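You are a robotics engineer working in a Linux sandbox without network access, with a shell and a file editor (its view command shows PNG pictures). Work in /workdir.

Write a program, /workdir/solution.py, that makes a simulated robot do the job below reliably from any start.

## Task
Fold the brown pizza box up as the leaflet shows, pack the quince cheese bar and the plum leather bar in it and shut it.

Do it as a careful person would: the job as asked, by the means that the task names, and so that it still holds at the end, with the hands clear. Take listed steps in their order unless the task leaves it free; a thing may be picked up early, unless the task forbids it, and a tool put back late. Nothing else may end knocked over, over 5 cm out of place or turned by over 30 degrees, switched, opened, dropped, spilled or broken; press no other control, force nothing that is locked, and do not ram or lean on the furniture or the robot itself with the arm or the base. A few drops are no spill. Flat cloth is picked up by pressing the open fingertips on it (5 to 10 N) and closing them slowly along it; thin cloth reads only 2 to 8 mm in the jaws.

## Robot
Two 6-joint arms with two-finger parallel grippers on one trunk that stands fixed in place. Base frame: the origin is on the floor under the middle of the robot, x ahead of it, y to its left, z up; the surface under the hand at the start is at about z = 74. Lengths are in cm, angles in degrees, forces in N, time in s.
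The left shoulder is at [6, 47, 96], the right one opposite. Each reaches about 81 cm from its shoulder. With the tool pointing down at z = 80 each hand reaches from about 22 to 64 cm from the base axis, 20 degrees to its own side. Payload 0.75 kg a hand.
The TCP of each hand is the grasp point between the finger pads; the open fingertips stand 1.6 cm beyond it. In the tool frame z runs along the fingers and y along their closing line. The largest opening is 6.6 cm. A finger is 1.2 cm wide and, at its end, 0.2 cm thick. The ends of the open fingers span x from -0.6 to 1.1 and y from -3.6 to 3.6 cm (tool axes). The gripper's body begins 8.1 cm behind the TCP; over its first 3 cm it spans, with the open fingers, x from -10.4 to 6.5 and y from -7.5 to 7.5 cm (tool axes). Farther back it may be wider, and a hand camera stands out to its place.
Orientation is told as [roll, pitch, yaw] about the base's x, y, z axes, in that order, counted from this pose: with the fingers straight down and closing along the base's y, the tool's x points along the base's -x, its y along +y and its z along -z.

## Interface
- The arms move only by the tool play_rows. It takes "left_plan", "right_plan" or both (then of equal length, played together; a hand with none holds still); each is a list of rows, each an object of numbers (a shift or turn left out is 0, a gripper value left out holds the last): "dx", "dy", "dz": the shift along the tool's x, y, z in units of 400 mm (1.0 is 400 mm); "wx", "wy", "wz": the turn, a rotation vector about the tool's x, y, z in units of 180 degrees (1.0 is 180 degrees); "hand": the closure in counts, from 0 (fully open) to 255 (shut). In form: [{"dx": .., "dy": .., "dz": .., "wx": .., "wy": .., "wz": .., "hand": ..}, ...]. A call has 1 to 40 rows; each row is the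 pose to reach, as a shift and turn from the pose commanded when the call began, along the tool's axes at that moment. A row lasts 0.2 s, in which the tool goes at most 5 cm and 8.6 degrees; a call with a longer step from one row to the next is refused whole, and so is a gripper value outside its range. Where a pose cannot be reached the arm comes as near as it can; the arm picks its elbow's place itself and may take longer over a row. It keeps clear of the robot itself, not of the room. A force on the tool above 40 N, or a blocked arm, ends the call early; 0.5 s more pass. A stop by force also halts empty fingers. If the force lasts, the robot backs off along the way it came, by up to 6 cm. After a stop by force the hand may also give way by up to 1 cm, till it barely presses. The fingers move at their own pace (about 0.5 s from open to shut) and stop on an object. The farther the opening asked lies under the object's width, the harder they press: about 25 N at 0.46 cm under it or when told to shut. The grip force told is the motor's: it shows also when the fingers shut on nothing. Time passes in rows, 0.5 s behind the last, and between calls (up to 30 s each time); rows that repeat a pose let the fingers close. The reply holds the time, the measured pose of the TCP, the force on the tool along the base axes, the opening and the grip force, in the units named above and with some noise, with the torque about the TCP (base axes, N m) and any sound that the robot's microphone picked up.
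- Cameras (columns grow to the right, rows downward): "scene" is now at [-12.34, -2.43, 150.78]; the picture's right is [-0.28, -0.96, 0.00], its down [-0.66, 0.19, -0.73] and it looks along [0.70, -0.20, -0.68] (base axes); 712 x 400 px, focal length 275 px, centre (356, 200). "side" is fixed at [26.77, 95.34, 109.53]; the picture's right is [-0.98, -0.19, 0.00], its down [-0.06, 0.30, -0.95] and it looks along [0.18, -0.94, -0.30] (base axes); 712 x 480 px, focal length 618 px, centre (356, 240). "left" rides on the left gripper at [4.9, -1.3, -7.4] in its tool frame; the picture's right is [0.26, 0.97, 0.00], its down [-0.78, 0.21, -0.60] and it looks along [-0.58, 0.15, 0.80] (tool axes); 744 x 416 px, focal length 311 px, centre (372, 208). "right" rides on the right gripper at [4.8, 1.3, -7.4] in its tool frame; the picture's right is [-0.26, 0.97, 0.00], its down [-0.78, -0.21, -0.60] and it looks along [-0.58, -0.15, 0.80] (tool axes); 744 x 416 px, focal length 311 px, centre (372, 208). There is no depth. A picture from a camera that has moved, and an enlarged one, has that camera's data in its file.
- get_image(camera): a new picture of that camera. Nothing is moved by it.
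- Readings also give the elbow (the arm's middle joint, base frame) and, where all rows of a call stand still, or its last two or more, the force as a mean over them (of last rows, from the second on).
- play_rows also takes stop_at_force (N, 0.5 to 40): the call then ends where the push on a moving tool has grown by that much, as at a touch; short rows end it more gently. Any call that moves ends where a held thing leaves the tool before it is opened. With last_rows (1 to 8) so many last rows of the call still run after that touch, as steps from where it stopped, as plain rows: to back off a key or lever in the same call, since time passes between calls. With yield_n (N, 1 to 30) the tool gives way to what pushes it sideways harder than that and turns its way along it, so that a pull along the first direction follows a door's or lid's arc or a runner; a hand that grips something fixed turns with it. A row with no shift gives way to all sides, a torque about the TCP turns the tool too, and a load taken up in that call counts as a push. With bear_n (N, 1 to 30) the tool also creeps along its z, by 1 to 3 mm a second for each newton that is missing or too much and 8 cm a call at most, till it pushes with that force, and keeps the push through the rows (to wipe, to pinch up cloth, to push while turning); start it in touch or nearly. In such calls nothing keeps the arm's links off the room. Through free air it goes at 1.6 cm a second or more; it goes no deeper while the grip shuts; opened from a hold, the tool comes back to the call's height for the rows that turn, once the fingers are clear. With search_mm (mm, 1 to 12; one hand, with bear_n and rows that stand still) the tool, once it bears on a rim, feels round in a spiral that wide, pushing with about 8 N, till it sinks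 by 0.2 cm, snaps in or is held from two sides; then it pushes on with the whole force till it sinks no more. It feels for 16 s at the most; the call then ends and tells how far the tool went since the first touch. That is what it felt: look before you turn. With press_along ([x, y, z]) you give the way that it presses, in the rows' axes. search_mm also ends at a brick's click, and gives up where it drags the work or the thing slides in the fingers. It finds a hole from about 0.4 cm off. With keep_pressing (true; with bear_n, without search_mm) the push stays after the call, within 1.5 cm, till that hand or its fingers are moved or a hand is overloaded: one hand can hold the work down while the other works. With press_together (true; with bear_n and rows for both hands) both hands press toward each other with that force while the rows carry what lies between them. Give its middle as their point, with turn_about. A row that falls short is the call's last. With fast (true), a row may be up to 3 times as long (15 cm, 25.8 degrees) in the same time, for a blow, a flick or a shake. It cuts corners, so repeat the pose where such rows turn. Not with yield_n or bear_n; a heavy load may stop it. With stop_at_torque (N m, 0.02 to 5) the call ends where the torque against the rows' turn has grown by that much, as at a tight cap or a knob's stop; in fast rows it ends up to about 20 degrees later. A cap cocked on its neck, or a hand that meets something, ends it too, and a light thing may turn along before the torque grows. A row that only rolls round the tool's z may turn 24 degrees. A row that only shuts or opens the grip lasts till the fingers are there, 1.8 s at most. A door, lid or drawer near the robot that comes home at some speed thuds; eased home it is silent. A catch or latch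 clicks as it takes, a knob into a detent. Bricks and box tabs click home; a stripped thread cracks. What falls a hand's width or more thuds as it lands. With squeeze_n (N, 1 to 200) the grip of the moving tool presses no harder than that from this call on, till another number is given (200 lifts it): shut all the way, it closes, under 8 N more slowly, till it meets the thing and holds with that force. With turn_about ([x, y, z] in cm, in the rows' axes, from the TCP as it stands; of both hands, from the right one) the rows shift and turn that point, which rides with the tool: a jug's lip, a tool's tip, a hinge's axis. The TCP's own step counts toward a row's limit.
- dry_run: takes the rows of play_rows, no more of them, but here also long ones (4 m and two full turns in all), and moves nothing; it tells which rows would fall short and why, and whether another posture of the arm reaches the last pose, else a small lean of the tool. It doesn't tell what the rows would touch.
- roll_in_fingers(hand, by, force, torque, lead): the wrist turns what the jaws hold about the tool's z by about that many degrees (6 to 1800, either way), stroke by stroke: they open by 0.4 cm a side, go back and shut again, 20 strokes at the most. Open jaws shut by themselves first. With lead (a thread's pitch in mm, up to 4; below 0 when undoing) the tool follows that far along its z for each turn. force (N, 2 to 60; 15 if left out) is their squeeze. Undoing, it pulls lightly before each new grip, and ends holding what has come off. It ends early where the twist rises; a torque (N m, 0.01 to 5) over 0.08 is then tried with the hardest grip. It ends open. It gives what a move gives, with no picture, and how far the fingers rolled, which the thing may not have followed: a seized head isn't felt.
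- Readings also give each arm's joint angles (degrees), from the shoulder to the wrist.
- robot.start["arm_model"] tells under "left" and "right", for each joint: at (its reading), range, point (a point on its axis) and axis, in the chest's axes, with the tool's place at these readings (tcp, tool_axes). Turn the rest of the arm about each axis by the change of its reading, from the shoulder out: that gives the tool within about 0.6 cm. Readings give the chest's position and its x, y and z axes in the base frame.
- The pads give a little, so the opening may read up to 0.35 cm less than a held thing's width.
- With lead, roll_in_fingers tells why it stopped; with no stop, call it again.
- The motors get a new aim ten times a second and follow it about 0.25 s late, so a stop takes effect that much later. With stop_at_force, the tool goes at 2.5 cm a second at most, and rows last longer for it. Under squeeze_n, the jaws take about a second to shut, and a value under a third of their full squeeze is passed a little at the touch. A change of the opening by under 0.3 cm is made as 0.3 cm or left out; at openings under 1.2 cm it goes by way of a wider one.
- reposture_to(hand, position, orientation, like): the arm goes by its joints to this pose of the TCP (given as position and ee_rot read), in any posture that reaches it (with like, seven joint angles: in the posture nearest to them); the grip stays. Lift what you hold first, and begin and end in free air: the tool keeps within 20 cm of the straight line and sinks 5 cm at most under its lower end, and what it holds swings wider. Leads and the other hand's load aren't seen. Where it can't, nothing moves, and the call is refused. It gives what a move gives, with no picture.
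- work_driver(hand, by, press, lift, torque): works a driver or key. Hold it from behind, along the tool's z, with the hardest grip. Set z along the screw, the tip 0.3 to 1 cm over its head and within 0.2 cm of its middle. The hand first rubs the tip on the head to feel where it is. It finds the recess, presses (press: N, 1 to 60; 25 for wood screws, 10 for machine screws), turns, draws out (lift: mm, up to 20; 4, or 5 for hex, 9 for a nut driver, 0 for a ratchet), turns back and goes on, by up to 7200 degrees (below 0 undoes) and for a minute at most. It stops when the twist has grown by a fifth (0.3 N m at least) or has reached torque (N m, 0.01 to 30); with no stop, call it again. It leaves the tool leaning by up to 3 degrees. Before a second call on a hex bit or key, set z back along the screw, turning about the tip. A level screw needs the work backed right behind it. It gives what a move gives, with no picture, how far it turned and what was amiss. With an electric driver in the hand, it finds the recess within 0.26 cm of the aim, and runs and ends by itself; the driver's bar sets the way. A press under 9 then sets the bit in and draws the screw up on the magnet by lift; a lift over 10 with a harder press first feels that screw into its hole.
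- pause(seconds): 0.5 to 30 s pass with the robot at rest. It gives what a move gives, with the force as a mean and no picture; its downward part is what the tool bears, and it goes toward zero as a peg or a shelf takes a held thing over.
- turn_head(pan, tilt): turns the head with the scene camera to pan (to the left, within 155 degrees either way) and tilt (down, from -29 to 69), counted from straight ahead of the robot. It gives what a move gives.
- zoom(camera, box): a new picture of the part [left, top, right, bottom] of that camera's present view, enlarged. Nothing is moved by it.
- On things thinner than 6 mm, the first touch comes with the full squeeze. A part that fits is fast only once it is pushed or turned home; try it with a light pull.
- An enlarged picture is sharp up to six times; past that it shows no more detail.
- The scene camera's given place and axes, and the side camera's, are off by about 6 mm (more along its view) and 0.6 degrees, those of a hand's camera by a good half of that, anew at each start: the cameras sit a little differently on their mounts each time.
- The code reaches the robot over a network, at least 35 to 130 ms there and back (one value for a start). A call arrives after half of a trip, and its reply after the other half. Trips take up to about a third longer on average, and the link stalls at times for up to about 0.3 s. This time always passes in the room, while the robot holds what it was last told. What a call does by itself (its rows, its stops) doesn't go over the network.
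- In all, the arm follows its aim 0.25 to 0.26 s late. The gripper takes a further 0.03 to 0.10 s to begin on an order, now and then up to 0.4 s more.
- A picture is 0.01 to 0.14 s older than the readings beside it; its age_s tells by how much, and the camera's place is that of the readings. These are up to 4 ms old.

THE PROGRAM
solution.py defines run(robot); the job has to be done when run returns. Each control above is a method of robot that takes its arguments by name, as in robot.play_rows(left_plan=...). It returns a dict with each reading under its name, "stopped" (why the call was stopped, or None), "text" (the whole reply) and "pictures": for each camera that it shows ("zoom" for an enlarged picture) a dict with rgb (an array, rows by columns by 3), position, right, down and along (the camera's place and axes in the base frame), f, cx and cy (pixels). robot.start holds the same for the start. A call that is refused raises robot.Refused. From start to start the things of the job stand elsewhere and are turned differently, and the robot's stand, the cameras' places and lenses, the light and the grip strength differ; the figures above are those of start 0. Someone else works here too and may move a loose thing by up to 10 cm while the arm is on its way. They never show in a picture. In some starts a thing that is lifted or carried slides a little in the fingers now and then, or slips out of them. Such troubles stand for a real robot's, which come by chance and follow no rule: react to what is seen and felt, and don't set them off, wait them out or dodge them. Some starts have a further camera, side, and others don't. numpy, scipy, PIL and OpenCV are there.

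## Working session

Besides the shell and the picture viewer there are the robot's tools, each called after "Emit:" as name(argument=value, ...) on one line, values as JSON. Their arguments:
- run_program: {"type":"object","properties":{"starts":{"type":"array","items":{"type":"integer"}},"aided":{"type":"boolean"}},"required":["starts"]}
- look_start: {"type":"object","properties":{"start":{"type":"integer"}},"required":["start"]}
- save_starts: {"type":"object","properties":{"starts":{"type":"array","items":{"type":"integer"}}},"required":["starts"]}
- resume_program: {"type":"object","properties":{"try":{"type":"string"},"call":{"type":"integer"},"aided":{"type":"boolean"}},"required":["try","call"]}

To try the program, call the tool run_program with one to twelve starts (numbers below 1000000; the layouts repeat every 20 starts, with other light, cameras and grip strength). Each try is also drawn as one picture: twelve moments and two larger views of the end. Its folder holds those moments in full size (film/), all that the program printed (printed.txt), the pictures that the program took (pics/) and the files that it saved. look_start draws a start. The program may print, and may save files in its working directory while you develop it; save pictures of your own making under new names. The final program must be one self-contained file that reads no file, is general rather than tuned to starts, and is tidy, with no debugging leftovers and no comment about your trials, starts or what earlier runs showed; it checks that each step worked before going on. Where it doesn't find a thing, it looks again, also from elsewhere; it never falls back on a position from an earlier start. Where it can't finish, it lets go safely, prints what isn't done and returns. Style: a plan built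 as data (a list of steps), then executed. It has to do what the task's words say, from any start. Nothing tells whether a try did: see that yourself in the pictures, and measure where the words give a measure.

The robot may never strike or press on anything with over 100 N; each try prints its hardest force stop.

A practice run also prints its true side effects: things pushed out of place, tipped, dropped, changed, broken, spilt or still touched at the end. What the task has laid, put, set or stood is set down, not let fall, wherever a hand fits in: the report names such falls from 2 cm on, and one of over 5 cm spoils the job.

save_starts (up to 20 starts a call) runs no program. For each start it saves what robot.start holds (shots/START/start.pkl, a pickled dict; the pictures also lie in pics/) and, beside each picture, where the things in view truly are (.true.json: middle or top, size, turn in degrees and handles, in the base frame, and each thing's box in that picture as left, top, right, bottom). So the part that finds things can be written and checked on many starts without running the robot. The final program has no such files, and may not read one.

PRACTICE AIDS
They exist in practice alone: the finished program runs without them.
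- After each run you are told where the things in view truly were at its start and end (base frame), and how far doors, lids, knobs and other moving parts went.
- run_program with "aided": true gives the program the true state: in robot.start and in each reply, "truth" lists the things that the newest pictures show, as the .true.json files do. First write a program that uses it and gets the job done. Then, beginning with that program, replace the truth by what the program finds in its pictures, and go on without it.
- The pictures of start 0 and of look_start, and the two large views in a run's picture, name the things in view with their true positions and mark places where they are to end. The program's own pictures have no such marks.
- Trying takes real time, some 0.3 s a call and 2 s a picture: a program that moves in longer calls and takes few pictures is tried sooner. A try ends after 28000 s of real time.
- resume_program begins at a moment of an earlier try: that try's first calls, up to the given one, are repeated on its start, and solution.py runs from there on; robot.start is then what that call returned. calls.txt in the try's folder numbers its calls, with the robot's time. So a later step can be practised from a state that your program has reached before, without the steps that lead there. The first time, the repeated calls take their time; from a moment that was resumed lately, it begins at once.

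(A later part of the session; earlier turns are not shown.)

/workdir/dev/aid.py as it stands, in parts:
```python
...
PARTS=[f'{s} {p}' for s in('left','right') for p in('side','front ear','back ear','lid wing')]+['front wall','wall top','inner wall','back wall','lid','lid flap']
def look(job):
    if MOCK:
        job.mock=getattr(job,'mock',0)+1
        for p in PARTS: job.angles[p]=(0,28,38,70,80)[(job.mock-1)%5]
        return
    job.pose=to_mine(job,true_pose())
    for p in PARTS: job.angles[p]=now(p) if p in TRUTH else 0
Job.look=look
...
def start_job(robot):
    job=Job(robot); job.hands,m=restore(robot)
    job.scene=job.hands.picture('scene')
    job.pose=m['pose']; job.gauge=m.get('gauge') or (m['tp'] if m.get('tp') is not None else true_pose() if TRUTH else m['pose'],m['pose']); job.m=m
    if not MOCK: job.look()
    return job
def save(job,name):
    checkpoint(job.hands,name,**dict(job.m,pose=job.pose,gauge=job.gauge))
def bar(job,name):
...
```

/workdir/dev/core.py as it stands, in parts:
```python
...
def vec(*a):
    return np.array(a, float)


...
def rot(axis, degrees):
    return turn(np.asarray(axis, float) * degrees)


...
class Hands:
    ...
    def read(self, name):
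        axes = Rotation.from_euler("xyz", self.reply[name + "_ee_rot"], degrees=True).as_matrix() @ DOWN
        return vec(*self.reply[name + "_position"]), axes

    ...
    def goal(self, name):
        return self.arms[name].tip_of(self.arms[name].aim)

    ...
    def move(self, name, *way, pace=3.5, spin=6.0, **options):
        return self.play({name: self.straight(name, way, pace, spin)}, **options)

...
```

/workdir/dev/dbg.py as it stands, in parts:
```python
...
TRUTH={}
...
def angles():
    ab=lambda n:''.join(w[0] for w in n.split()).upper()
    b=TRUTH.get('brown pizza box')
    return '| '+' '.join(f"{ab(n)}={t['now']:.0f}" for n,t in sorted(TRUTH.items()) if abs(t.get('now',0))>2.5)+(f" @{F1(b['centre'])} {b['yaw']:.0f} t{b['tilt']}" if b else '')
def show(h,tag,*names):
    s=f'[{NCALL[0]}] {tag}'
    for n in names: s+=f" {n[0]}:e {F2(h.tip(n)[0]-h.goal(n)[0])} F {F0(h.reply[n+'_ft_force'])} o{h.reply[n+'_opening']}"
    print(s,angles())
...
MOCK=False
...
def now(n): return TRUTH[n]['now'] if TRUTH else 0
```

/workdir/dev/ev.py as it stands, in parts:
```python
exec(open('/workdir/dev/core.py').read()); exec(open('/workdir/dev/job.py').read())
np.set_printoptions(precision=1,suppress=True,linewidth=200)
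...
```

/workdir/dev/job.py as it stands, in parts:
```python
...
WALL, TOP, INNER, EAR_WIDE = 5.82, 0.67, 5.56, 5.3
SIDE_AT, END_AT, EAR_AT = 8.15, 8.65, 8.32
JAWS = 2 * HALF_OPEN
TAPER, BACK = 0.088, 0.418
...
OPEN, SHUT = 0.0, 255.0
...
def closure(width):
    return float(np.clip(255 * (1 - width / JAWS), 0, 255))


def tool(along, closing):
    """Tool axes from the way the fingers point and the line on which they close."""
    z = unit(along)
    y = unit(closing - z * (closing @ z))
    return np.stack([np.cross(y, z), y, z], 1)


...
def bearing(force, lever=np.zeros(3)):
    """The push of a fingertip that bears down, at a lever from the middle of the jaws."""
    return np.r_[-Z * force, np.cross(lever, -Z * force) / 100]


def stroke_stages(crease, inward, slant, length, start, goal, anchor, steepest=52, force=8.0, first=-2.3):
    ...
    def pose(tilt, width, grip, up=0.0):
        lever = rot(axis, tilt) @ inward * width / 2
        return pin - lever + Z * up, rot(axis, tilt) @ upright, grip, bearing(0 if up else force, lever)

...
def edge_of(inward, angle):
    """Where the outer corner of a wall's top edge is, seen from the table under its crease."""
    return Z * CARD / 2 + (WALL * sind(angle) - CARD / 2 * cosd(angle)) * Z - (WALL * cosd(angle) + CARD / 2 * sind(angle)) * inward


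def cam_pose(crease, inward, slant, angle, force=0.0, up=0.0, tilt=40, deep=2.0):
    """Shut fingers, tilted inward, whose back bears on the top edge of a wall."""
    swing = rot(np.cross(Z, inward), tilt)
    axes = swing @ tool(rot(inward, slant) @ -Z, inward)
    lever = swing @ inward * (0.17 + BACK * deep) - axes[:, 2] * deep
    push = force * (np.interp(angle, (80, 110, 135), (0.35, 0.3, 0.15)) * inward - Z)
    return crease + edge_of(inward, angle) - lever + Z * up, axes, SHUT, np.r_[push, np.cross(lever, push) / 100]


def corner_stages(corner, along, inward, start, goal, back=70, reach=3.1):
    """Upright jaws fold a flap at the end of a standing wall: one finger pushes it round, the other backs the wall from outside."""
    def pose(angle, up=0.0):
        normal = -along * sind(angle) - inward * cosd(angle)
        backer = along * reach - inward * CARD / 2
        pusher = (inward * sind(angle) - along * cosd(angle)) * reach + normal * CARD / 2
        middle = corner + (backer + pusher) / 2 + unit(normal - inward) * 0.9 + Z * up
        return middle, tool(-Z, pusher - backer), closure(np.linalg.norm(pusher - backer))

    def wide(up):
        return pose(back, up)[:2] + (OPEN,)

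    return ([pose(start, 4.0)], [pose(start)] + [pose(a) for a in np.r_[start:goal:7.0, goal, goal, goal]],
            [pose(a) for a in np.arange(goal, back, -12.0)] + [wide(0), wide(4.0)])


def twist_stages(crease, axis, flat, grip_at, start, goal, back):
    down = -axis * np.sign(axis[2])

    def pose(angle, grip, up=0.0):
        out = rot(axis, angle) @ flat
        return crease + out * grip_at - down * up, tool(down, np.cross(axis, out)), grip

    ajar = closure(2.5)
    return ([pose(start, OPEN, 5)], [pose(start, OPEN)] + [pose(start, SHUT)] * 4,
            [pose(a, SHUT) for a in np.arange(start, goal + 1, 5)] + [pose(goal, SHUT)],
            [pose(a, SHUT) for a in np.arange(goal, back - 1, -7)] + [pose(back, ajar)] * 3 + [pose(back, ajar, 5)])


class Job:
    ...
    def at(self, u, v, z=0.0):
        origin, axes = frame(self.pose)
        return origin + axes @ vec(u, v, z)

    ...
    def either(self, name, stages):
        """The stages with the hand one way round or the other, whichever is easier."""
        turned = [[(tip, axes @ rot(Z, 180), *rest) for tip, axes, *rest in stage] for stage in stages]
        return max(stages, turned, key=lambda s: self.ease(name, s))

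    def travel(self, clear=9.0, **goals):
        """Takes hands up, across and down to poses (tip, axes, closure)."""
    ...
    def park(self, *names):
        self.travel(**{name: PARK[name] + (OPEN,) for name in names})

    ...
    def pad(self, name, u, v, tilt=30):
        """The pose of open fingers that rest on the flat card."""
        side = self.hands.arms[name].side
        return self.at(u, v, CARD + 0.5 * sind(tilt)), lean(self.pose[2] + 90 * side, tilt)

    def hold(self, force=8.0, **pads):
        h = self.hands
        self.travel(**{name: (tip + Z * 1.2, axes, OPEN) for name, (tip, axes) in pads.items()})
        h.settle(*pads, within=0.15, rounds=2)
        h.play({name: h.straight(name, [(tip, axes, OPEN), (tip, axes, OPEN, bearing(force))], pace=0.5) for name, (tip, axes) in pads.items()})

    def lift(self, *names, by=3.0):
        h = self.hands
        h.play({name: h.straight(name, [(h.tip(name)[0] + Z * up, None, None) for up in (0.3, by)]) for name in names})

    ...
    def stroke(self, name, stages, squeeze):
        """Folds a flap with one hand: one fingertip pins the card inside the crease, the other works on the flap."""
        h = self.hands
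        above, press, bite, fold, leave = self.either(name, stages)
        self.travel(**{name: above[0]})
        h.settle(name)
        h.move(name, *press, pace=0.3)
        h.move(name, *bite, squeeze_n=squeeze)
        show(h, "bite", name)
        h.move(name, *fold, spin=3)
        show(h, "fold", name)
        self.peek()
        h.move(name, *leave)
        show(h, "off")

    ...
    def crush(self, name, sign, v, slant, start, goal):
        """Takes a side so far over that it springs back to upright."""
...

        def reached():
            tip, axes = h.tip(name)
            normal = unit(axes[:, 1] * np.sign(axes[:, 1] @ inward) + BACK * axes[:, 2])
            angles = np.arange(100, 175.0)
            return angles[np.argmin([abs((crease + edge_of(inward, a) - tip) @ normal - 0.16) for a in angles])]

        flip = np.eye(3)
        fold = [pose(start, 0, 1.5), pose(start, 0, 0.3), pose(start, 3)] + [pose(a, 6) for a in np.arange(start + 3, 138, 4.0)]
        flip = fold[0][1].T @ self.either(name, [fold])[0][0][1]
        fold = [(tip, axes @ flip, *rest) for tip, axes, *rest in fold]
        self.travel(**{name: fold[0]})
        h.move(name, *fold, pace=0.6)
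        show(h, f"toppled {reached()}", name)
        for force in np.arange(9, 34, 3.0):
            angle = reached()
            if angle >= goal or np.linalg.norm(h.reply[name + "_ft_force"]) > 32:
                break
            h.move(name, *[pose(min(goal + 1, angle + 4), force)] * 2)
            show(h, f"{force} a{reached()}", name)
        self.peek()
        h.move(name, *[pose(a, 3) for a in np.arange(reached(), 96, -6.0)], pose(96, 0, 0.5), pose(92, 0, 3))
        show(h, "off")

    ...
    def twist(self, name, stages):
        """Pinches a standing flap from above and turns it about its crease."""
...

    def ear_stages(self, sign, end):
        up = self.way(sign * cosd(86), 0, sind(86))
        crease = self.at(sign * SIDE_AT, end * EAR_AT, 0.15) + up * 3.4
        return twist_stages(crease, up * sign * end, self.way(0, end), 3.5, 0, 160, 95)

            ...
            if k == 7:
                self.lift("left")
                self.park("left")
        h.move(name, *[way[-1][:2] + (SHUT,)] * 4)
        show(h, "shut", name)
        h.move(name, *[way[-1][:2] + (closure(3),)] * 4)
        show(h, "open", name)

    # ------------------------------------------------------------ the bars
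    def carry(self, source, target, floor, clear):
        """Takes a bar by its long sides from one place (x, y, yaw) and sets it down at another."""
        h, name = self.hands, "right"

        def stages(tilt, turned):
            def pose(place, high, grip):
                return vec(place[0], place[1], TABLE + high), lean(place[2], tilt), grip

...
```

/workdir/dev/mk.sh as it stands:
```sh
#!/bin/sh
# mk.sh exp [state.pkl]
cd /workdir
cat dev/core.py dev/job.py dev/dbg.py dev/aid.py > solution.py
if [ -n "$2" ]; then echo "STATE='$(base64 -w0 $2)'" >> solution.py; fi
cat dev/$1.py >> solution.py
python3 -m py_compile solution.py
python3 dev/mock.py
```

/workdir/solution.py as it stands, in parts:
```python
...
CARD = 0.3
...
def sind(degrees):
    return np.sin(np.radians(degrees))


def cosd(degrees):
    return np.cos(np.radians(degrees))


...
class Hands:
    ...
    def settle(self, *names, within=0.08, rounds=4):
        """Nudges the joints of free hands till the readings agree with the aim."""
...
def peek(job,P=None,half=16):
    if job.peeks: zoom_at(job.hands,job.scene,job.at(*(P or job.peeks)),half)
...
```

```bash
cd /workdir
python3 - <<'EOF'
s=open('/workdir/dev/job.py').read()
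a=s.index('def cam_pose('); b=s.index('def corner_stages')
s=s[:a]+'''def cam_pose(crease, inward, slant, angle, force=0.0, up=0.0):
    """Shut fingers, tilting inward, whose back bears on the top edge of a wall."""
    swing, deep = rot(np.cross(Z, inward), np.interp(angle, (75, 130), (0, 40))), np.interp(angle, (60, 115), (3.0, 2.0))
    axes = swing @ tool(rot(inward, slant) @ -Z, inward)
    lever = swing @ inward * (0.17 + BACK * deep) - axes[:, 2] * deep
    push = force * rot(np.cross(Z, inward), np.interp(angle, (95, 140), (0, 75))) @ inward
    return crease + edge_of(inward, angle) - lever + Z * up, axes, SHUT, np.r_[push, np.cross(lever, push) / 100]


'''+s[b:]
s=s.replace('''        fold = [pose(start, 0, 1.5), pose(start, 0, 0.3), pose(start, 3)] + [pose(a, 6) for a in np.arange(start + 3, 138, 4.0)]
''','''        fold = [pose(start - 14, 0, 4), pose(start - 14)] + [pose(a, (a - start) / 12) for a in np.arange(start, 138, 4.0)]
''')
s=s.replace('''        h.move(name, *[pose(a, 3) for a in np.arange(reached(), 96, -6.0)], pose(96, 0, 0.5), pose(92, 0, 3))''','''        h.move(name, *[pose(a, (a - 85) / 20) for a in np.arange(reached(), 84, -6.0)], pose(80), pose(80, 0, 4))''')
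s=s.replace('''        h.move(name, *fold, pace=0.6)
        show(h, f"toppled''','''        h.move(name, *fold[:9], pace=1.0)
        show(h, f"begun", name)
        h.move(name, *fold[9:], pace=1.0)
        show(h, f"toppled''')
open('/workdir/dev/job.py','w').write(s)
EOF
cat > dev/y1.py <<'EOF'
def run(robot):
    job=start_job(robot); h=job.hands; job.peeks=(0,0,3)
    job.hold(12,right=job.pad('right',0,-11))
    job.crush('left',1,4,10,78 if MOCK else job.angles['right side'],151)
    job.lift('right'); job.park('right'); job.look()
    job.hold(12,left=job.pad('left',0,11))
    job.crush('right',-1,-4,15,78 if MOCK else job.angles['left side'],151)
    job.look()
    save(job,'up')
EOF
sh dev/mk.sh y1 runs/033_start0/state_near.pkl; python3 - <<'EOF'
import numpy as np
exec(open('/workdir/dev/core.py').read()); exec(open('/workdir/dev/job.py').read())
for a in (80,100,140): print(cam_pose(vec(0,0,0),vec(1,0,0),0,a,10))
EOF
```

```text
MOCK: body low/near right [26.3 -3.3 83.3] [ 18.6 -11.8  91.2]
MOCK: body low/near right [26.3 -3.3 82.1] [ 18.6 -11.8  90. ]
MOCK: body low/near right [26.3 -3.3 82.1] [ 18.6 -11.8  90. ]
MOCK: body low/near right [26.2 -3.3 81.1] [ 18.6 -11.8  89. ]
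MOCK: body low/near right [26.2 -3.3 80.1] [ 18.6 -11.8  88. ]
MOCK: body low/near right [26.2 -3.3 79.1] [ 18.6 -11.8  87. ]
... 7 in all
mock ok
(array([-2.59500112,  0.        ,  3.30515334]), array([[ 0.        ,  0.99798668, -0.06342392],
       [ 1.        ,  0.        ,  0.        ],
       [ 0.        , -0.06342392, -0.99798668]]), 255.0, array([10.        ,  0.        ,  0.        ,  0.        ,  0.25503806,
        0.        ]))
(array([-0.91033534,  0.        ,  4.09785327]), array([[ 0.        ,  0.95007112, -0.31203345],
       [ 1.        ,  0.        ,  0.        ],
       [ 0.        , -0.31203345, -0.95007112]]), 255.0, array([ 9.89441639,  0.        , -1.44931859, -0.        ,  0.20476667,
        0.        ]))
(array([2.30574459, 0.        , 3.120486  ]), array([[ 0.        ,  0.76604444, -0.64278761],
       [ 1.        ,  0.        ,  0.        ],
       [ 0.        , -0.64278761, -0.76604444]]), 255.0, array([ 2.58819045,  0.        , -9.65925826, -0.        ,  0.2215322 ,
        0.        ]))
```

```bash
cd /workdir; sed -i 's/np.interp(angle, (75, 130), (0, 40))/np.interp(angle, (58, 130), (0, 40))/; s/pose(start - 14, 0, 4), pose(start - 14)/pose(start - 11, 0, 4), pose(start - 11)/' dev/job.py; sh dev/mk.sh y1 runs/033_start0/state_near.pkl
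```

```text
mock ok
```

Emit:
resume_program(try="033_start0", call=183, aided=true)

```text
start 0: the program crashed; ended at 347 s after 9 calls; force stops 0; side effects: sweets box front is still touched; picture: runs/043_start0/film.png
truly, at the start (base frame, cm): brown pizza box middle [42.2, 10.4, 74.1], turned -10.0 degrees; quince cheese bar middle [37.3, -24.0, 74.8], turned -64.0 degrees; brown pizza box inside top [42.2, 10.5, 74.3], turned -10.0 degrees; plum leather bar middle [63.2, -18.3, 74.8], turned -99.0 degrees; brown pizza box left front ear middle [29.3, 1.3, 74.1], turned to -0.0 degrees (shut 90.0, open 0.0); brown pizza box left side middle [31.3, 12.3, 74.1], turned to -0.0 degrees (shut 90.0, open 0.0); brown pizza box inner wall middle [39.0, -7.4, 74.1], turned to -0.0 degrees (shut 90.0, open 0.0); brown pizza box front wall middle [40.1, -1.0, 74.1], turned to -0.0 degrees (shut 90.0, open 0.0); brown pizza box wall top middle [39.5, -4.2, 74.1], turned to -0.0 degrees (shut 90.0, open 0.0); brown pizza box left back ear middle [33.3, 23.4, 74.1], turned to 0.0 degrees (shut 90.0, open 0.0); brown pizza box back wall middle [44.2, 21.8, 74.1], turned to -0.0 degrees (shut 90.0, open 0.0); brown pizza box right front ear middle [51.0, -2.7, 74.1], turned to -0.0 degrees (shut 90.0, open 0.0); brown pizza box right side middle [53.1, 8.4, 74.1], turned to -0.0 degrees (shut 90.0, open 0.0); brown pizza box left lid wing middle [36.5, 34.8, 74.1], turned to 0.0 degrees (shut 90.0, open 0.0); brown pizza box right back ear middle [55.0, 19.5, 74.1], turned to 0.0 degrees (shut 90.0, open 0.0)
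truly, at the end (base frame, cm): brown pizza box middle [38.3, 0.0, 74.2], turned -1.0 degrees; quince cheese bar middle [50.8, -29.0, 74.8], turned -91.0 degrees; brown pizza box inside top [38.3, 0.2, 74.3], turned -1.0 degrees; plum leather bar middle [63.2, -18.3, 74.8], turned -99.0 degrees; brown pizza box front wall middle [38.2, -11.5, 74.1], turned to -0.0 degrees (shut 90.0, open 0.0); brown pizza box wall top middle [38.1, -14.8, 74.2], turned to 0.5 degrees (shut 90.0, open 0.0); brown pizza box inner wall middle [38.1, -18.0, 74.2], turned to 0.1 degrees (shut 90.0, open 0.0); brown pizza box left front ear middle [29.5, -11.1, 77.0], turned to 0.5 degrees (shut 90.0, open 0.0); brown pizza box right front ear middle [47.0, -11.3, 77.0], turned to -0.9 degrees (shut 90.0, open 0.0); brown pizza box lid middle [38.6, 22.7, 74.2], turned to 0.0 degrees (shut 90.0, open 0.0); brown pizza box back wall middle [38.5, 11.6, 74.2], turned to -0.0 degrees (shut 90.0, open 0.0); brown pizza box left back ear middle [29.8, 11.4, 77.0], turned to 0.1 degrees (shut 90.0, open 0.0); brown pizza box left lid wing middle [28.7, 23.2, 74.2], turned to 0.6 degrees (shut 90.0, open 0.0); brown pizza box left side middle [29.6, 0.2, 77.0], turned to 78.8 degrees (shut 90.0, open 0.0); brown pizza box right side middle [47.1, -0.1, 77.0], turned to 76.8 degrees (shut 90.0, open 0.0); brown pizza box right back ear middle [47.3, 11.2, 77.0], turned to -0.9 degrees (shut 90.0, open 0.0)
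truly, parts that move: brown pizza box left front ear turns from 90 (shut) to 0 (open) degrees: -0 at the start, -0 to 0.5 on the way, 0.5 at the end; brown pizza box left side turns from 90 (shut) to 0 (open) degrees: -0 at the start, -0 to 78.8 on the way, 78.8 at the end; brown pizza box inner wall turns from 90 (shut) to 0 (open) degrees: -0 at the start, -0 to 0.1 on the way, 0.1 at the end; brown pizza box front wall turns from 90 (shut) to 0 (open) degrees: -0 at the start, -0 to -0 on the way, -0 at the end; brown pizza box wall top turns from 90 (shut) to 0 (open) degrees: -0 at the start, -0 to 0.5 on the way, 0.5 at the end; brown pizza box left back ear turns from 90 (shut) to 0 (open) degrees: 0 at the start, 0 to 0.1 on the way, 0.1 at the end; brown pizza box back wall turns from 90 (shut) to 0 (open) degrees: -0 at the start, -0 to -0 on the way, -0 at the end; brown pizza box right front ear turns from 90 (shut) to 0 (open) degrees: -0 at the start, -0.9 to -0 on the way, -0.9 at the end
Traceback (most recent call last):
  File "solution.py", line 1054, in run
    job.crush('left',1,4,10,78 if MOCK else job.angles['right side'],151)
    ~~~~~~~~~^^^^^^^^^^^^^^^^^^^^^^^^^^^^^^^^^^^^^^^^^^^^^^^^^^^^^^^^^^^^
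  File "solution.py", line 845, in crush
    self.travel(**{name: fold[0]})
    ~~~~~~~~~~~^^^^^^^^^^^^^^^^^^^
  File "solution.py", line 746, in travel
    if not h.swing(**{name: [(tip + Z * max(0, top - tip[2]), axes, grip)] for name, (tip, axes, grip, *_) in goals.items()}):
           ~~~~~~~^^^^^^^^^^^^^^^^^^^^^^^^^^^^^^^^^^^^^^^^^^^^^^^^^^^^^^^^^^^^^^^^^^^^^^^^^^^^^^^^^^^^^^^^^^^^^^^^^^^^^^^^^^^
  File "solution.py", line 283, in swing
    return self.play({name: self.curved(name, way) for name, way in ways.items()})
                            ~~~~~~~~~~~^^^^^^^^^^^
  File "solution.py", line 252, in curved
    q1 = arm.motors_at(tip, axes)
  File "solution.py", line 136, in motors_at
    raise Failed(f"the {self.name} hand does not reach {np.round(tip, 1)}")
<run_path>.Failed: the left hand does not reach [53.7  4.  83. ]
```

```bash
cd /workdir
python3 - <<'EOF'
s=open('/workdir/dev/aid.py').read()
s=s.replace('''    for p in PARTS: job.angles[p]=now(p) if p in TRUTH else 0''','''    for p in PARTS: job.angles[p]=now(p) if p in TRUTH else job.angles.get(p,job.m.get('angles',{}).get(p,0))''')
s=s.replace("pose=job.pose,gauge=job.gauge)","pose=job.pose,gauge=job.gauge,angles=job.angles)")
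open('/workdir/dev/aid.py','w').write(s)
EOF
sed -i "s/78 if MOCK else job.angles\['[a-z]* side'\]/78/" dev/y1.py; sh dev/mk.sh y1 runs/033_start0/state_near.pkl
```

```text
mock ok
```

Emit:
resume_program(try="033_start0", call=183, aided=true)

```text
start 0: the program ran to its end; ended at 394 s after 36 calls; force stops 0; side effects: sweets box back is still touched; picture: runs/044_start0/film.png
truly, at the start (base frame, cm): brown pizza box middle [42.2, 10.4, 74.1], turned -10.0 degrees; quince cheese bar middle [37.3, -24.0, 74.8], turned -64.0 degrees; brown pizza box inside top [42.2, 10.5, 74.3], turned -10.0 degrees; plum leather bar middle [63.2, -18.3, 74.8], turned -99.0 degrees; brown pizza box left front ear middle [29.3, 1.3, 74.1], turned to -0.0 degrees (shut 90.0, open 0.0); brown pizza box left side middle [31.3, 12.3, 74.1], turned to -0.0 degrees (shut 90.0, open 0.0); brown pizza box inner wall middle [39.0, -7.4, 74.1], turned to -0.0 degrees (shut 90.0, open 0.0); brown pizza box front wall middle [40.1, -1.0, 74.1], turned to -0.0 degrees (shut 90.0, open 0.0); brown pizza box wall top middle [39.5, -4.2, 74.1], turned to -0.0 degrees (shut 90.0, open 0.0); brown pizza box left back ear middle [33.3, 23.4, 74.1], turned to 0.0 degrees (shut 90.0, open 0.0); brown pizza box back wall middle [44.2, 21.8, 74.1], turned to -0.0 degrees (shut 90.0, open 0.0); brown pizza box right front ear middle [51.0, -2.7, 74.1], turned to -0.0 degrees (shut 90.0, open 0.0); brown pizza box right side middle [53.1, 8.4, 74.1], turned to -0.0 degrees (shut 90.0, open 0.0); brown pizza box left lid wing middle [36.5, 34.8, 74.1], turned to 0.0 degrees (shut 90.0, open 0.0); brown pizza box right back ear middle [55.0, 19.5, 74.1], turned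 to 0.0 degrees (shut 90.0, open 0.0)
truly, at the end (base frame, cm): brown pizza box middle [38.4, 0.2, 74.1], turned 0.0 degrees; quince cheese bar middle [50.8, -29.0, 74.8], turned -91.0 degrees; brown pizza box inside top [38.4, 0.4, 74.3], turned 0.0 degrees; plum leather bar middle [63.2, -18.3, 74.8], turned -99.0 degrees; brown pizza box back wall middle [38.3, 11.8, 74.1], turned to -0.0 degrees (shut 90.0, open 0.0); brown pizza box left side middle [30.0, 0.2, 77.1], turned to 84.8 degrees (shut 90.0, open 0.0); brown pizza box right back ear middle [47.4, 11.5, 77.0], turned to -14.1 degrees (shut 90.0, open 0.0); brown pizza box left front ear middle [29.4, -11.0, 77.0], turned to -12.1 degrees (shut 90.0, open 0.0); brown pizza box left back ear middle [28.7, 11.2, 76.9], turned to -24.1 degrees (shut 90.0, open 0.0); brown pizza box lid middle [38.3, 22.9, 74.1], turned to 0.0 degrees (shut 90.0, open 0.0); brown pizza box right side middle [46.7, 0.3, 77.1], turned to 86.6 degrees (shut 90.0, open 0.0); brown pizza box right lid wing middle [48.2, 23.3, 74.2], turned to 0.1 degrees (shut 90.0, open 0.0); brown pizza box left lid wing middle [28.3, 23.2, 74.2], turned to 0.6 degrees (shut 90.0, open 0.0); brown pizza box front wall middle [38.4, -11.3, 74.2], turned to -0.0 degrees (shut 90.0, open 0.0); brown pizza box wall top middle [38.4, -14.6, 74.2], turned to 0.5 degrees (shut 90.0, open 0.0); brown pizza box inner wall middle [38.4, -17.8, 74.2], turned to 0.1 degrees (shut 90.0, open 0.0)
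truly, parts that move: brown pizza box left front ear turns from 90 (shut) to 0 (open) degrees: -0 at the start, -22.9 to 0.5 on the way, -12.1 at the end; brown pizza box left side turns from 90 (shut) to 0 (open) degrees: -0 at the start, -0 to 148.8 on the way, 84.8 at the end; brown pizza box inner wall turns from 90 (shut) to 0 (open) degrees: -0 at the start, -0 to 0.1 on the way, 0.1 at the end; brown pizza box front wall turns from 90 (shut) to 0 (open) degrees: -0 at the start, -0 to -0 on the way, -0 at the end; brown pizza box wall top turns from 90 (shut) to 0 (open) degrees: -0 at the start, -0 to 0.5 on the way, 0.5 at the end; brown pizza box left back ear turns from 90 (shut) to 0 (open) degrees: 0 at the start, -50.9 to 0.1 on the way, -24.1 at the end; brown pizza box back wall turns from 90 (shut) to 0 (open) degrees: -0 at the start, -0 to -0 on the way, -0 at the end; brown pizza box right front ear turns from 90 (shut) to 0 (open) degrees: -0 at the start, -39 to -0 on the way, -17 at the end
[195] begun l:e -0.67,-0.40,0.04 F 12,-14,-6 o0.0 | LS=79 RS=106 @38.4,0.1,74.1 -1 t0
[196] toppled 138.0 l:e -0.59,-0.33,-0.11 F 4,-4,8 o0.0 | LS=79 RFE=-19 RS=136 @38.3,0.1,74.1 -1 t0
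[197] 9.0 a143.0 l:e -0.41,-0.33,0.08 F 7,-7,12 o0.0 | LS=79 RBE=-8 RFE=-26 RS=142 @38.3,0.1,74.1 -1 t0
[198] 12.0 a147.0 l:e -0.33,-0.32,0.16 F 11,-8,13 o0.0 | LS=79 RBE=-16 RFE=-31 RS=145 @38.3,0.1,74.1 -1 t0
[199] 15.0 a150.0 l:e -0.30,-0.31,0.24 F 11,-4,17 o0.0 | LS=79 RBE=-24 RFE=-35 RS=148 @38.3,0.1,74.1 -1 t0
[200] 18.0 a153.0 l:e -0.42,-0.27,0.14 F 12,-4,20 o0.0 | LS=79 RBE=-31 RFE=-39 RS=150 @38.3,0.1,74.1 -1 t0
[202] off | LS=79 RBE=-14 RFE=-17 RS=87 @38.3,0.1,74.2 0 t0
[214] begun r:e 0.82,-0.40,-0.03 F -10,-9,2 o0.0 | LS=108 RBE=-14 RFE=-17 RS=87 @38.3,0.1,74.1 -1 t0
[215] toppled 137.0 r:e 0.46,-0.51,-0.17 F -16,-11,12 o0.0 | LBE=-34 LS=137 RBE=-14 RFE=-17 RS=87 @38.3,0.2,74.1 0 t0
[216] 9.0 a144.0 r:e 0.49,-0.53,-0.21 F -14,-8,22 o0.0 | LBE=-44 LFE=-9 LS=143 RBE=-14 RFE=-17 RS=87 @38.4,0.2,74.1 0 t0
[217] 12.0 a149.0 r:e 0.42,-0.57,-0.12 F -17,-8,28 o0.0 | LBE=-51 LFE=-22 LS=148 RBE=-14 RFE=-17 RS=87 @38.4,0.2,74.1 0 t0
[219] off | LBE=-24 LFE=-12 LS=85 RBE=-14 RFE=-17 RS=87 @38.4,0.2,74.1 0 t0
== checkpoint up at call 219 t=393.6
```

```bash
cd /workdir
python3 - <<'EOF'
s=open('/workdir/dev/job.py').read()
a=s.index('    def ear_stages('); b=s.index('    # ------------------------------------------------------------ the bars')
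s=s[:a]+'''    def ear_stages(self, sign, end, start):
        crease = self.at(sign * SIDE_AT, end * EAR_AT, 4.3)
        return twist_stages(crease, Z * sign * end, self.way(0, end), 3.7, start, 150, 90)

    def roll_way(self, start):
        """Jaws that roll the front wall over: one fingertip pushes the inner wall round, the other backs the front wall."""
        upright = tool(-Z, self.way(0, 1))

        def pose(tip, tilt, width, push=(0, 0)):
            axes = rot(self.way(1, 0), tilt) @ upright
            lever, force = axes[:, 1] * width / 2, self.way(0, *push)
            return self.at(0, tip[0] - END_AT, tip[1] + CARD / 2) - lever, axes, closure(width), np.r_[force, np.cross(lever, force) / 100]

        def heading(angle):
            return vec(-cosd(angle), sind(angle))

        way = [pose(vec(-13.5, 0.5), 48, 0), pose(vec(-11.2, 0.5), 48, 0)]
        for t in np.arange(0.2, len(ROLL) - 0.99, 0.2):
            wall, top, inner, along, tilt, gap, forward, down = (np.interp(t, np.arange(len(ROLL)), column) for column in ROLL.T)
            slope = wall + top + inner
            tip = WALL * heading(wall) + TOP * heading(wall + top) + along * heading(slope) + CARD / 2 * heading(slope - 90)
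            span = (tip[0] + CARD / 2 + gap) / cosd(tilt)
            way.append(pose(tip, tilt, np.clip(span, 0, JAWS * np.clip(t - 2, 0, 1)), (forward, -down)))
        return way

    def roll_front(self):
        h, name = self.hands, "right"
        way, = self.either(name, [self.roll_way(self.angles["inner wall"])])
        self.travel(**{name: way[0]})
        h.settle(name, within=0.15)
        h.move(name, way[1], squeeze_n=200)
        for k in range(1, len(ROLL)):
            h.move(name, *way[5 * k - 3:5 * k + 2], pace=1.2, spin=3)
            show(h, f"roll {k}", "right")
            if k in (6, 8, 10, 12):
                self.peek()
            if k == 8:
                self.lift("left")
                self.park("left")
        h.move(name, *[way[-1][:2] + (SHUT, bearing(5))] * 4)
        show(h, "shut", name)
        h.move(name, *[way[-1][:2] + (SHUT, bearing(15))] * 2)
        show(h, "down", name)
        h.move(name, way[-1][:2] + (SHUT,), *[way[-1][:2] + (closure(3),)] * 4)
        show(h, "open", name)

'''+s[b:]
s=s.replace('''PARK =''','''# front wall, wall top, inner wall, fingertip's place on the inner wall, tilt, other fingertip's gap, push forward and down
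ROLL = np.array([(0, 0, 14, 4.3, 48, 9, 0, 0), (20, 8, 27, 4.0, 48, 9, 0, 1), (50, 9, 30, 3.2, 48, 4, 1, 0), (75, 8, 28, 2.2, 44, 3, 2, 0),
                 (89, 10, 28, 1.6, 38, 2, 4, 1), (92, 28, 32, 1.5, 34, 1.5, 7, 4), (92, 55, 32, 1.5, 30, 1.2, 4, 8), (91, 80, 28, 1.5, 26, 1, 0, 10),
                 (90, 87, 22, 1.8, 22, 0.6, 0, 12), (90, 87, 16, 3.8, 18, 0.2, 0, 4), (90, 87, 35, 4.1, 14, 0, 0, 4), (90, 87, 55, 4.3, 8, 0, 0, 3),
                 (90, 87, 75, 4.4, 3, 0, 0, 2), (90, 88, 90, 4.4, 0, 0, 0, 2)])
PARK =''')
s=s.replace('''        self.travel(**{name: above[0]})
        h.move(name, *pinch, pace=2, squeeze_n=25)''','''        self.travel(**{name: above[0]})
        h.settle(name, within=0.2, rounds=2)
        h.move(name, *pinch, pace=2, squeeze_n=25)''')
s=s.replace("[pose(start, OPEN, 5)], [pose(start, OPEN)]","[pose(start, OPEN, 3)], [pose(start, OPEN)]").replace("[pose(back, ajar, 5)]","[pose(back, ajar, 3.5)]")
open('/workdir/dev/job.py','w').write(s)
EOF
sed -n '/^def run/,$p' runs/035_start0/solution.py
cat > dev/y1.py <<'EOF'
def run(robot):
    job=start_job(robot); h=job.hands
    job.lift('left'); job.park('right'); job.look()
    job.hold(left=job.pad('left',0,18))
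    for sign in(-1,1):
        job.look(); job.twist('right',job.ear_stages(sign,-1,-15))
    job.lift('left'); job.look()
    job.hold(right=job.pad('right',0,-16))
    for sign in(1,-1):
        job.look(); job.twist('left',job.ear_stages(sign,1,-15))
    job.park('left'); job.lift('right'); job.look()
    save(job,'ears')
    job.stroke('right',stroke_stages(job.at(0,-15.14),job.way(0,1),0,INNER,0,60,0.25,45),10)
    job.park('right'); job.look()
    job.hold(15,left=job.pad('left',0,2))
    save(job,'iw')
    job.peeks=(0,-8,4)
    job.roll_front()
    save(job,'front')
EOF
sh dev/mk.sh y1 runs/044_start0/state_up.pkl
```

```text
def run(robot):
    job=start_job(robot); h=job.hands; job.peeks=(0,-10,4)
    job.lift('left'); job.park('left'); job.look()
    job.stroke('right',stroke_stages(job.at(0,-15.14),job.way(0,1),0,INNER,0,60,0.25,45),10)
    job.look(); job.travel(right=(job.at(0,-22,6),lean(90,30),OPEN),left=(job.at(0,4,9),lean(-90,30),OPEN))
    job.hold(left=job.pad('left',0,3)); job.look()
    save(job,'iw')
    if MOCK: job.angles['inner wall']=19
    job.roll_front()
    save(job,'front')

mock ok
```

Emit:
resume_program(try="044_start0", call=219, aided=true)

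```text
start 0: the program ran to its end; ended at 574 s after 89 calls; force stops 0; side effects: sweets box front is still touched; sweets box inner is still touched; picture: runs/045_start0/film.png
truly, at the start (base frame, cm): brown pizza box middle [42.2, 10.4, 74.1], turned -10.0 degrees; quince cheese bar middle [37.3, -24.0, 74.8], turned -64.0 degrees; brown pizza box inside top [42.2, 10.5, 74.3], turned -10.0 degrees; plum leather bar middle [63.2, -18.3, 74.8], turned -99.0 degrees; brown pizza box left front ear middle [29.3, 1.3, 74.1], turned to -0.0 degrees (shut 90.0, open 0.0); brown pizza box left side middle [31.3, 12.3, 74.1], turned to -0.0 degrees (shut 90.0, open 0.0); brown pizza box inner wall middle [39.0, -7.4, 74.1], turned to -0.0 degrees (shut 90.0, open 0.0); brown pizza box front wall middle [40.1, -1.0, 74.1], turned to -0.0 degrees (shut 90.0, open 0.0); brown pizza box wall top middle [39.5, -4.2, 74.1], turned to -0.0 degrees (shut 90.0, open 0.0); brown pizza box left back ear middle [33.3, 23.4, 74.1], turned to 0.0 degrees (shut 90.0, open 0.0); brown pizza box back wall middle [44.2, 21.8, 74.1], turned to -0.0 degrees (shut 90.0, open 0.0); brown pizza box right front ear middle [51.0, -2.7, 74.1], turned to -0.0 degrees (shut 90.0, open 0.0); brown pizza box right side middle [53.1, 8.4, 74.1], turned to -0.0 degrees (shut 90.0, open 0.0); brown pizza box left lid wing middle [36.5, 34.8, 74.1], turned to 0.0 degrees (shut 90.0, open 0.0); brown pizza box right back ear middle [55.0, 19.5, 74.1], turned to 0.0 degrees (shut 90.0, open 0.0)
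truly, at the end (base frame, cm): brown pizza box middle [38.2, 0.4, 74.2], turned 2.0 degrees; quince cheese bar middle [50.8, -29.0, 74.8], turned -91.0 degrees; brown pizza box inside top [38.2, 0.6, 74.3], turned 2.0 degrees; plum leather bar middle [63.2, -18.3, 74.8], turned -99.0 degrees; brown pizza box inner wall middle [38.4, -6.6, 77.9], turned to 107.7 degrees (shut 90.0, open 0.0); brown pizza box front wall middle [38.5, -8.3, 77.1], turned to 88.7 degrees (shut 90.0, open 0.0); brown pizza box wall top middle [38.4, -8.1, 80.2], turned to 46.3 degrees (shut 90.0, open 0.0); brown pizza box left front ear middle [33.1, -8.1, 77.2], turned to 89.5 degrees (shut 90.0, open 0.0); brown pizza box right front ear middle [43.8, -7.8, 77.2], turned to 89.5 degrees (shut 90.0, open 0.0); brown pizza box left side middle [29.9, 0.1, 77.1], turned to 87.7 degrees (shut 90.0, open 0.0); brown pizza box right side middle [46.4, 0.7, 77.1], turned to 87.8 degrees (shut 90.0, open 0.0); brown pizza box left back ear middle [32.5, 9.2, 77.2], turned to 77.0 degrees (shut 90.0, open 0.0); brown pizza box right back ear middle [43.3, 9.6, 77.2], turned to 76.9 degrees (shut 90.0, open 0.0); brown pizza box back wall middle [37.8, 12.0, 74.2], turned to 0.0 degrees (shut 90.0, open 0.0); brown pizza box lid flap middle [37.1, 33.6, 74.2], turned to 0.4 degrees (shut 90.0, open 0.0); brown pizza box left lid wing middle [27.5, 23.0, 74.2], turned to 0.6 degrees (shut 90.0, open 0.0)
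truly, parts that move: brown pizza box left front ear turns from 90 (shut) to 0 (open) degrees: -0 at the start, -22.9 to 149.2 on the way, 89.5 at the end; brown pizza box left side turns from 90 (shut) to 0 (open) degrees: -0 at the start, -0 to 148.8 on the way, 87.7 at the end; brown pizza box inner wall turns from 90 (shut) to 0 (open) degrees: -0 at the start, -0 to 122.2 on the way, 107.7 at the end; brown pizza box front wall turns from 90 (shut) to 0 (open) degrees: -0 at the start, -2.3 to 93.8 on the way, 88.7 at the end; brown pizza box wall top turns from 90 (shut) to 0 (open) degrees: -0 at the start, -1 to 59.5 on the way, 46.3 at the end; brown pizza box left back ear turns from 90 (shut) to 0 (open) degrees: 0 at the start, -50.9 to 149.1 on the way, 77 at the end; brown pizza box back wall turns from 90 (shut) to 0 (open) degrees: -0 at the start, -2.2 to 0.6 on the way, 0 at the end; brown pizza box right front ear turns from 90 (shut) to 0 (open) degrees: -0 at the start, -39 to 150 on the way, 89.5 at the end
eckpoint ears at call 266 t=499.4
[272] bite r:e -0.09,0.01,0.12 F -6,-4,16 o5.75 | LBE=77 LFE=78 LS=86 RBE=77 RFE=78 RS=87 @38.2,0.2,74.2 0 t0
[273] fold r:e 0.39,-0.19,0.51 F -12,-22,27 o4.95 | IW=8 LBE=77 LFE=84 LS=92 RBE=77 RFE=79 RS=83 @38.1,0.4,74.1 1 t0
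[274] off | IW=8 LBE=77 LFE=78 LS=86 RBE=77 RFE=78 RS=82 @38.0,0.9,74.2 1 t0
== checkpoint iw at call 280 t=532.6
[285] roll 1 r:e 0.38,-0.76,-0.34 F -0,-5,-7 o0.0 | FW=8 IW=32 LBE=77 LFE=78 LS=86 RBE=77 RFE=78 RS=82 WT=15 @38.1,1.3,74.1 2 t0
[286] roll 2 r:e 0.03,0.02,0.06 F 1,-4,-6 o0.0 | FW=47 IW=27 LBE=77 LFE=80 LS=82 RBE=77 RFE=79 RS=81 WT=13 @38.1,1.3,74.1 2 t0
[287] roll 3 r:e -0.40,0.50,0.16 F -7,-8,4 o3.12 | FW=78 IW=20 LBE=77 LFE=87 LS=80 RBE=77 RFE=87 RS=80 WT=8 @38.1,1.3,74.1 2 t0
[288] roll 4 r:e -0.66,1.02,0.42 F -7,-11,4 o3.89 | FW=92 IW=23 LBE=77 LFE=99 LS=80 RBE=77 RFE=98 RS=79 WT=12 @38.1,1.3,74.1 2 t0
[289] roll 5 r:e -0.71,1.21,0.21 F -4,-12,6 o4.19 | FW=94 IW=30 LBE=77 LFE=112 LS=80 RBE=77 RFE=111 RS=79 WT=29 @38.1,1.3,74.1 2 t0
[290] roll 6 r:e -0.64,0.88,0.19 F -6,-8,13 o4.29 | FW=92 IW=50 LBE=77 LFE=102 LS=80 RBE=77 RFE=102 RS=80 WT=35 @38.1,1.3,74.1 2 t0
[292] roll 7 r:e -0.59,0.79,0.74 F -9,-6,22 o3.96 | FW=92 IW=63 LBE=77 LFE=101 LS=80 RBE=77 RFE=100 RS=80 WT=30 @38.1,1.3,74.1 2 t0
[293] roll 8 r:e -0.57,0.54,0.79 F -12,-8,26 o3.67 | FW=92 IW=67 LBE=77 LFE=100 LS=81 RBE=77 RFE=100 RS=81 WT=29 @38.1,1.3,74.1 2 t0
[299] roll 9 r:e -0.33,-0.36,-0.69 F -9,-9,2 o5.07 | FW=87 IW=92 LBE=77 LFE=89 LS=85 RBE=77 RFE=89 RS=85 WT=32 @38.1,1.3,74.2 2 t0
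[300] roll 10 r:e -0.24,-0.19,-0.49 F -9,-9,4 o4.5 | FW=88 IW=101 LBE=77 LFE=89 LS=85 RBE=77 RFE=89 RS=85 WT=34 @38.1,1.2,74.1 2 t0
[302] roll 11 r:e -0.29,0.02,-0.02 F -9,-11,7 o3.56 | FW=89 IW=110 LBE=77 LFE=90 LS=85 RBE=77 RFE=90 RS=85 WT=34 @38.1,0.9,74.1 2 t0
[303] roll 12 r:e -0.26,0.23,0.32 F -8,-10,8 o2.47 | FW=90 IW=115 LBE=77 LFE=90 LS=86 RBE=77 RFE=90 RS=86 WT=42 @38.1,1.0,74.2 2 t0
[305] roll 13 r:e -0.23,0.40,0.19 F -8,-11,8 o1.21 | FW=90 IW=122 LBE=77 LFE=90 LS=87 RBE=77 RFE=90 RS=87 WT=52 @38.1,1.1,74.2 2 t0
[306] shut r:e -0.19,0.28,0.11 F 3,4,13 o0.82 | FW=90 IW=121 LBE=77 LFE=90 LS=88 RBE=77 RFE=90 RS=88 WT=58 @38.1,1.2,74.2 2 t1
[307] down r:e -0.18,0.27,0.11 F 5,6,22 o0.82 | FW=90 IW=120 LBE=77 LFE=90 LS=88 RBE=77 RFE=90 RS=88 WT=60 @38.1,1.2,74.2 2 t0
[308] open r:e -0.20,0.49,0.24 F 8,10,-0 o3.06 | FW=89 IW=108 LBE=77 LFE=90 LS=88 RBE=77 RFE=90 RS=88 WT=46 @38.2,0.4,74.2 2 t0
== checkpoint front at call 308 t=574.4
```

```bash
cd /workdir
cat > dev/y1.py <<'EOF'
def run(robot):
    job=start_job(robot); h=job.hands; job.peeks=(0,-8,4); name='right'
    flip=np.sign(h.goal(name)[1][:,1]@job.way(0,1))
    axes=tool(rot(job.way(0,1),12)@-Z,job.way(0,flip))
    print(h.goal(name)[1],axes)
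    def at(w,f=0): return job.at(4.5,-END_AT-0.15+w/2,2.0),axes,closure(w),bearing(f)
    h.move(name,at(3),at(2),at(1.4),at(0.95),at(0.95),at(0.95),pace=1); show(h,'closed',name); job.look()
    L=tool(-Z+job.way(0.35,-0.3),job.way(1,0))
    def p(v,z,f=0): return job.at(-5,-END_AT+v,z),L,SHUT,bearing(f)
    way,=job.either('left',[[p(0.55,8),p(0.55,6.5),p(0.55,6.2,8),p(0.55,6.2,16),p(0.55,6.1,24)]])
    job.travel(left=way[0]); h.settle('left'); show(h,'above','left'); job.peek()
    for w in way[1:]:
        h.move('left',w,w,pace=0.5); show(h,f'press z{h.tip("left")[0][2]-74:.2f}','left','right')
    job.peek()
    h.move(name,*[at(0.9)[:2]+(SHUT,)]*3); show(h,'shut',name)
    h.move(name,*[at(0.9)[:2]+(closure(3),)]*3); show(h,'open',name)
    job.lift('left'); show(h,'lifted')
    job.peek()
    save(job,'front')
EOF
sh dev/mk.sh y1 runs/045_start0/state_front.pkl
```

```text
MOCK: body low/near left [28.9 -5.5 77.2] [ 18.6 -12.3  83.4]
MOCK: body low/near left [28.6 -5.4 76.8] [ 18.3 -12.   82.8]
MOCK: body low/near left [28.6 -5.2 79.4] [ 18.3 -11.9  85.5]
mock ok
```

Emit:
resume_program(try="045_start0", call=308, aided=true)

```text
start 0: the program crashed; ended at 587 s after 8 calls; force stops 0; side effects: sweets box front is still touched; sweets box inner is still touched; picture: runs/046_start0/film.png
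truly, at the start (base frame, cm): brown pizza box middle [42.2, 10.4, 74.1], turned -10.0 degrees; quince cheese bar middle [37.3, -24.0, 74.8], turned -64.0 degrees; brown pizza box inside top [42.2, 10.5, 74.3], turned -10.0 degrees; plum leather bar middle [63.2, -18.3, 74.8], turned -99.0 degrees; brown pizza box left front ear middle [29.3, 1.3, 74.1], turned to -0.0 degrees (shut 90.0, open 0.0); brown pizza box left side middle [31.3, 12.3, 74.1], turned to -0.0 degrees (shut 90.0, open 0.0); brown pizza box inner wall middle [39.0, -7.4, 74.1], turned to -0.0 degrees (shut 90.0, open 0.0); brown pizza box front wall middle [40.1, -1.0, 74.1], turned to -0.0 degrees (shut 90.0, open 0.0); brown pizza box wall top middle [39.5, -4.2, 74.1], turned to -0.0 degrees (shut 90.0, open 0.0); brown pizza box left back ear middle [33.3, 23.4, 74.1], turned to 0.0 degrees (shut 90.0, open 0.0); brown pizza box back wall middle [44.2, 21.8, 74.1], turned to -0.0 degrees (shut 90.0, open 0.0); brown pizza box right front ear middle [51.0, -2.7, 74.1], turned to -0.0 degrees (shut 90.0, open 0.0); brown pizza box right side middle [53.1, 8.4, 74.1], turned to -0.0 degrees (shut 90.0, open 0.0); brown pizza box left lid wing middle [36.5, 34.8, 74.1], turned to 0.0 degrees (shut 90.0, open 0.0); brown pizza box right back ear middle [55.0, 19.5, 74.1], turned to 0.0 degrees (shut 90.0, open 0.0)
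truly, at the end (base frame, cm): brown pizza box middle [43.1, 0.9, 75.6], turned 3.0 degrees; quince cheese bar middle [50.8, -29.0, 74.8], turned -91.0 degrees; brown pizza box inside top [43.1, 1.0, 75.8], turned 3.0 degrees; plum leather bar middle [63.2, -18.3, 74.8], turned -99.0 degrees; brown pizza box inner wall middle [43.5, -7.1, 78.9], turned to 119.3 degrees (shut 90.0, open 0.0); brown pizza box front wall middle [43.6, -7.7, 78.6], turned to 90.4 degrees (shut 90.0, open 0.0); brown pizza box wall top middle [43.6, -7.4, 81.6], turned to 60.2 degrees (shut 90.0, open 0.0); brown pizza box right front ear middle [48.9, -7.2, 78.7], turned to 90.0 degrees (shut 90.0, open 0.0); brown pizza box left front ear middle [38.2, -7.7, 78.7], turned to 90.0 degrees (shut 90.0, open 0.0); brown pizza box right side middle [51.4, 1.3, 78.6], turned to 88.0 degrees (shut 90.0, open 0.0); brown pizza box left side middle [34.9, 0.5, 78.6], turned to 87.9 degrees (shut 90.0, open 0.0); brown pizza box left back ear middle [37.3, 9.6, 78.6], turned to 76.8 degrees (shut 90.0, open 0.0); brown pizza box right back ear middle [48.1, 10.1, 78.6], turned to 76.8 degrees (shut 90.0, open 0.0); brown pizza box back wall middle [42.6, 12.4, 75.5], turned to -2.0 degrees (shut 90.0, open 0.0); brown pizza box lid middle [42.0, 23.5, 75.0], turned to -0.7 degrees (shut 90.0, open 0.0); brown pizza box left lid wing middle [32.0, 23.3, 75.0], turned to 0.6 degrees (shut 90.0, open 0.0)
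truly, parts that move: brown pizza box left front ear turns from 90 (shut) to 0 (open) degrees: -0 at the start, -14.9 to 149.2 on the way, 90 at the end; brown pizza box left side turns from 90 (shut) to 0 (open) degrees: -0 at the start, -0 to 92 on the way, 87.9 at the end; brown pizza box inner wall turns from 90 (shut) to 0 (open) degrees: -0 at the start, -0 to 122.2 on the way, 119.3 at the end; brown pizza box front wall turns from 90 (shut) to 0 (open) degrees: -0 at the start, -2.3 to 93.8 on the way, 90.4 at the end; brown pizza box wall top turns from 90 (shut) to 0 (open) degrees: -0 at the start, -1 to 60.2 on the way, 60.2 at the end; brown pizza box left back ear turns from 90 (shut) to 0 (open) degrees: 0 at the start, -24.1 to 149.1 on the way, 76.8 at the end; brown pizza box back wall turns from 90 (shut) to 0 (open) degrees: -0 at the start, -2.2 to 1.3 on the way, -2 at the end; brown pizza box right front ear turns from 90 (shut) to 0 (open) degrees: -0 at the start, -17 to 150 on the way, 90 at the end
[[-1.   -0.04 -0.  ]
 [-0.04  1.   -0.  ]
 [ 0.   -0.   -1.  ]] [[-0.98 -0.05 -0.21]
 [-0.05  1.   -0.01]
 [ 0.21 -0.   -0.98]]
  [310] TEXT stopped in row 9 (right hand): the held thing left the tool; the comma
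  [311] TEXT stopped in row 2 (right hand): the held thing left the tool; the comma
  [312] TEXT stopped in row 1 (right hand): the held thing left the tool; the comma
  [313] TEXT stopped in row 1 (right hand): the held thing left the tool; the comma
[314] closed r:e 0.23,0.47,1.36 F -4,-3,-0 o1.09 | FW=90 IW=121 LBE=77 LFE=90 LS=88 RBE=77 RFE=90 RS=88 WT=56 @43.1,0.7,75.2 3 t3
  [315] TEXT stopped in row 1 (right hand): the held thing left the tool; the comma
  [316] TEXT None left hand out of reach, approached as far as the arm can: row 15 (row 15: the arm would meet the other arm; short by 2.5 cm and 3.0 degrees)
Traceback (most recent call last):
  File "solution.py", line 1067, in run
    job.travel(left=way[0]); h.settle('left'); show(h,'above','left'); job.peek()
    ~~~~~~~~~~^^^^^^^^^^^^^
  File "solution.py", line 752, in travel
    raise Failed("a hand was held up on its way")
<run_path>.Failed: a hand was held up on its way
```

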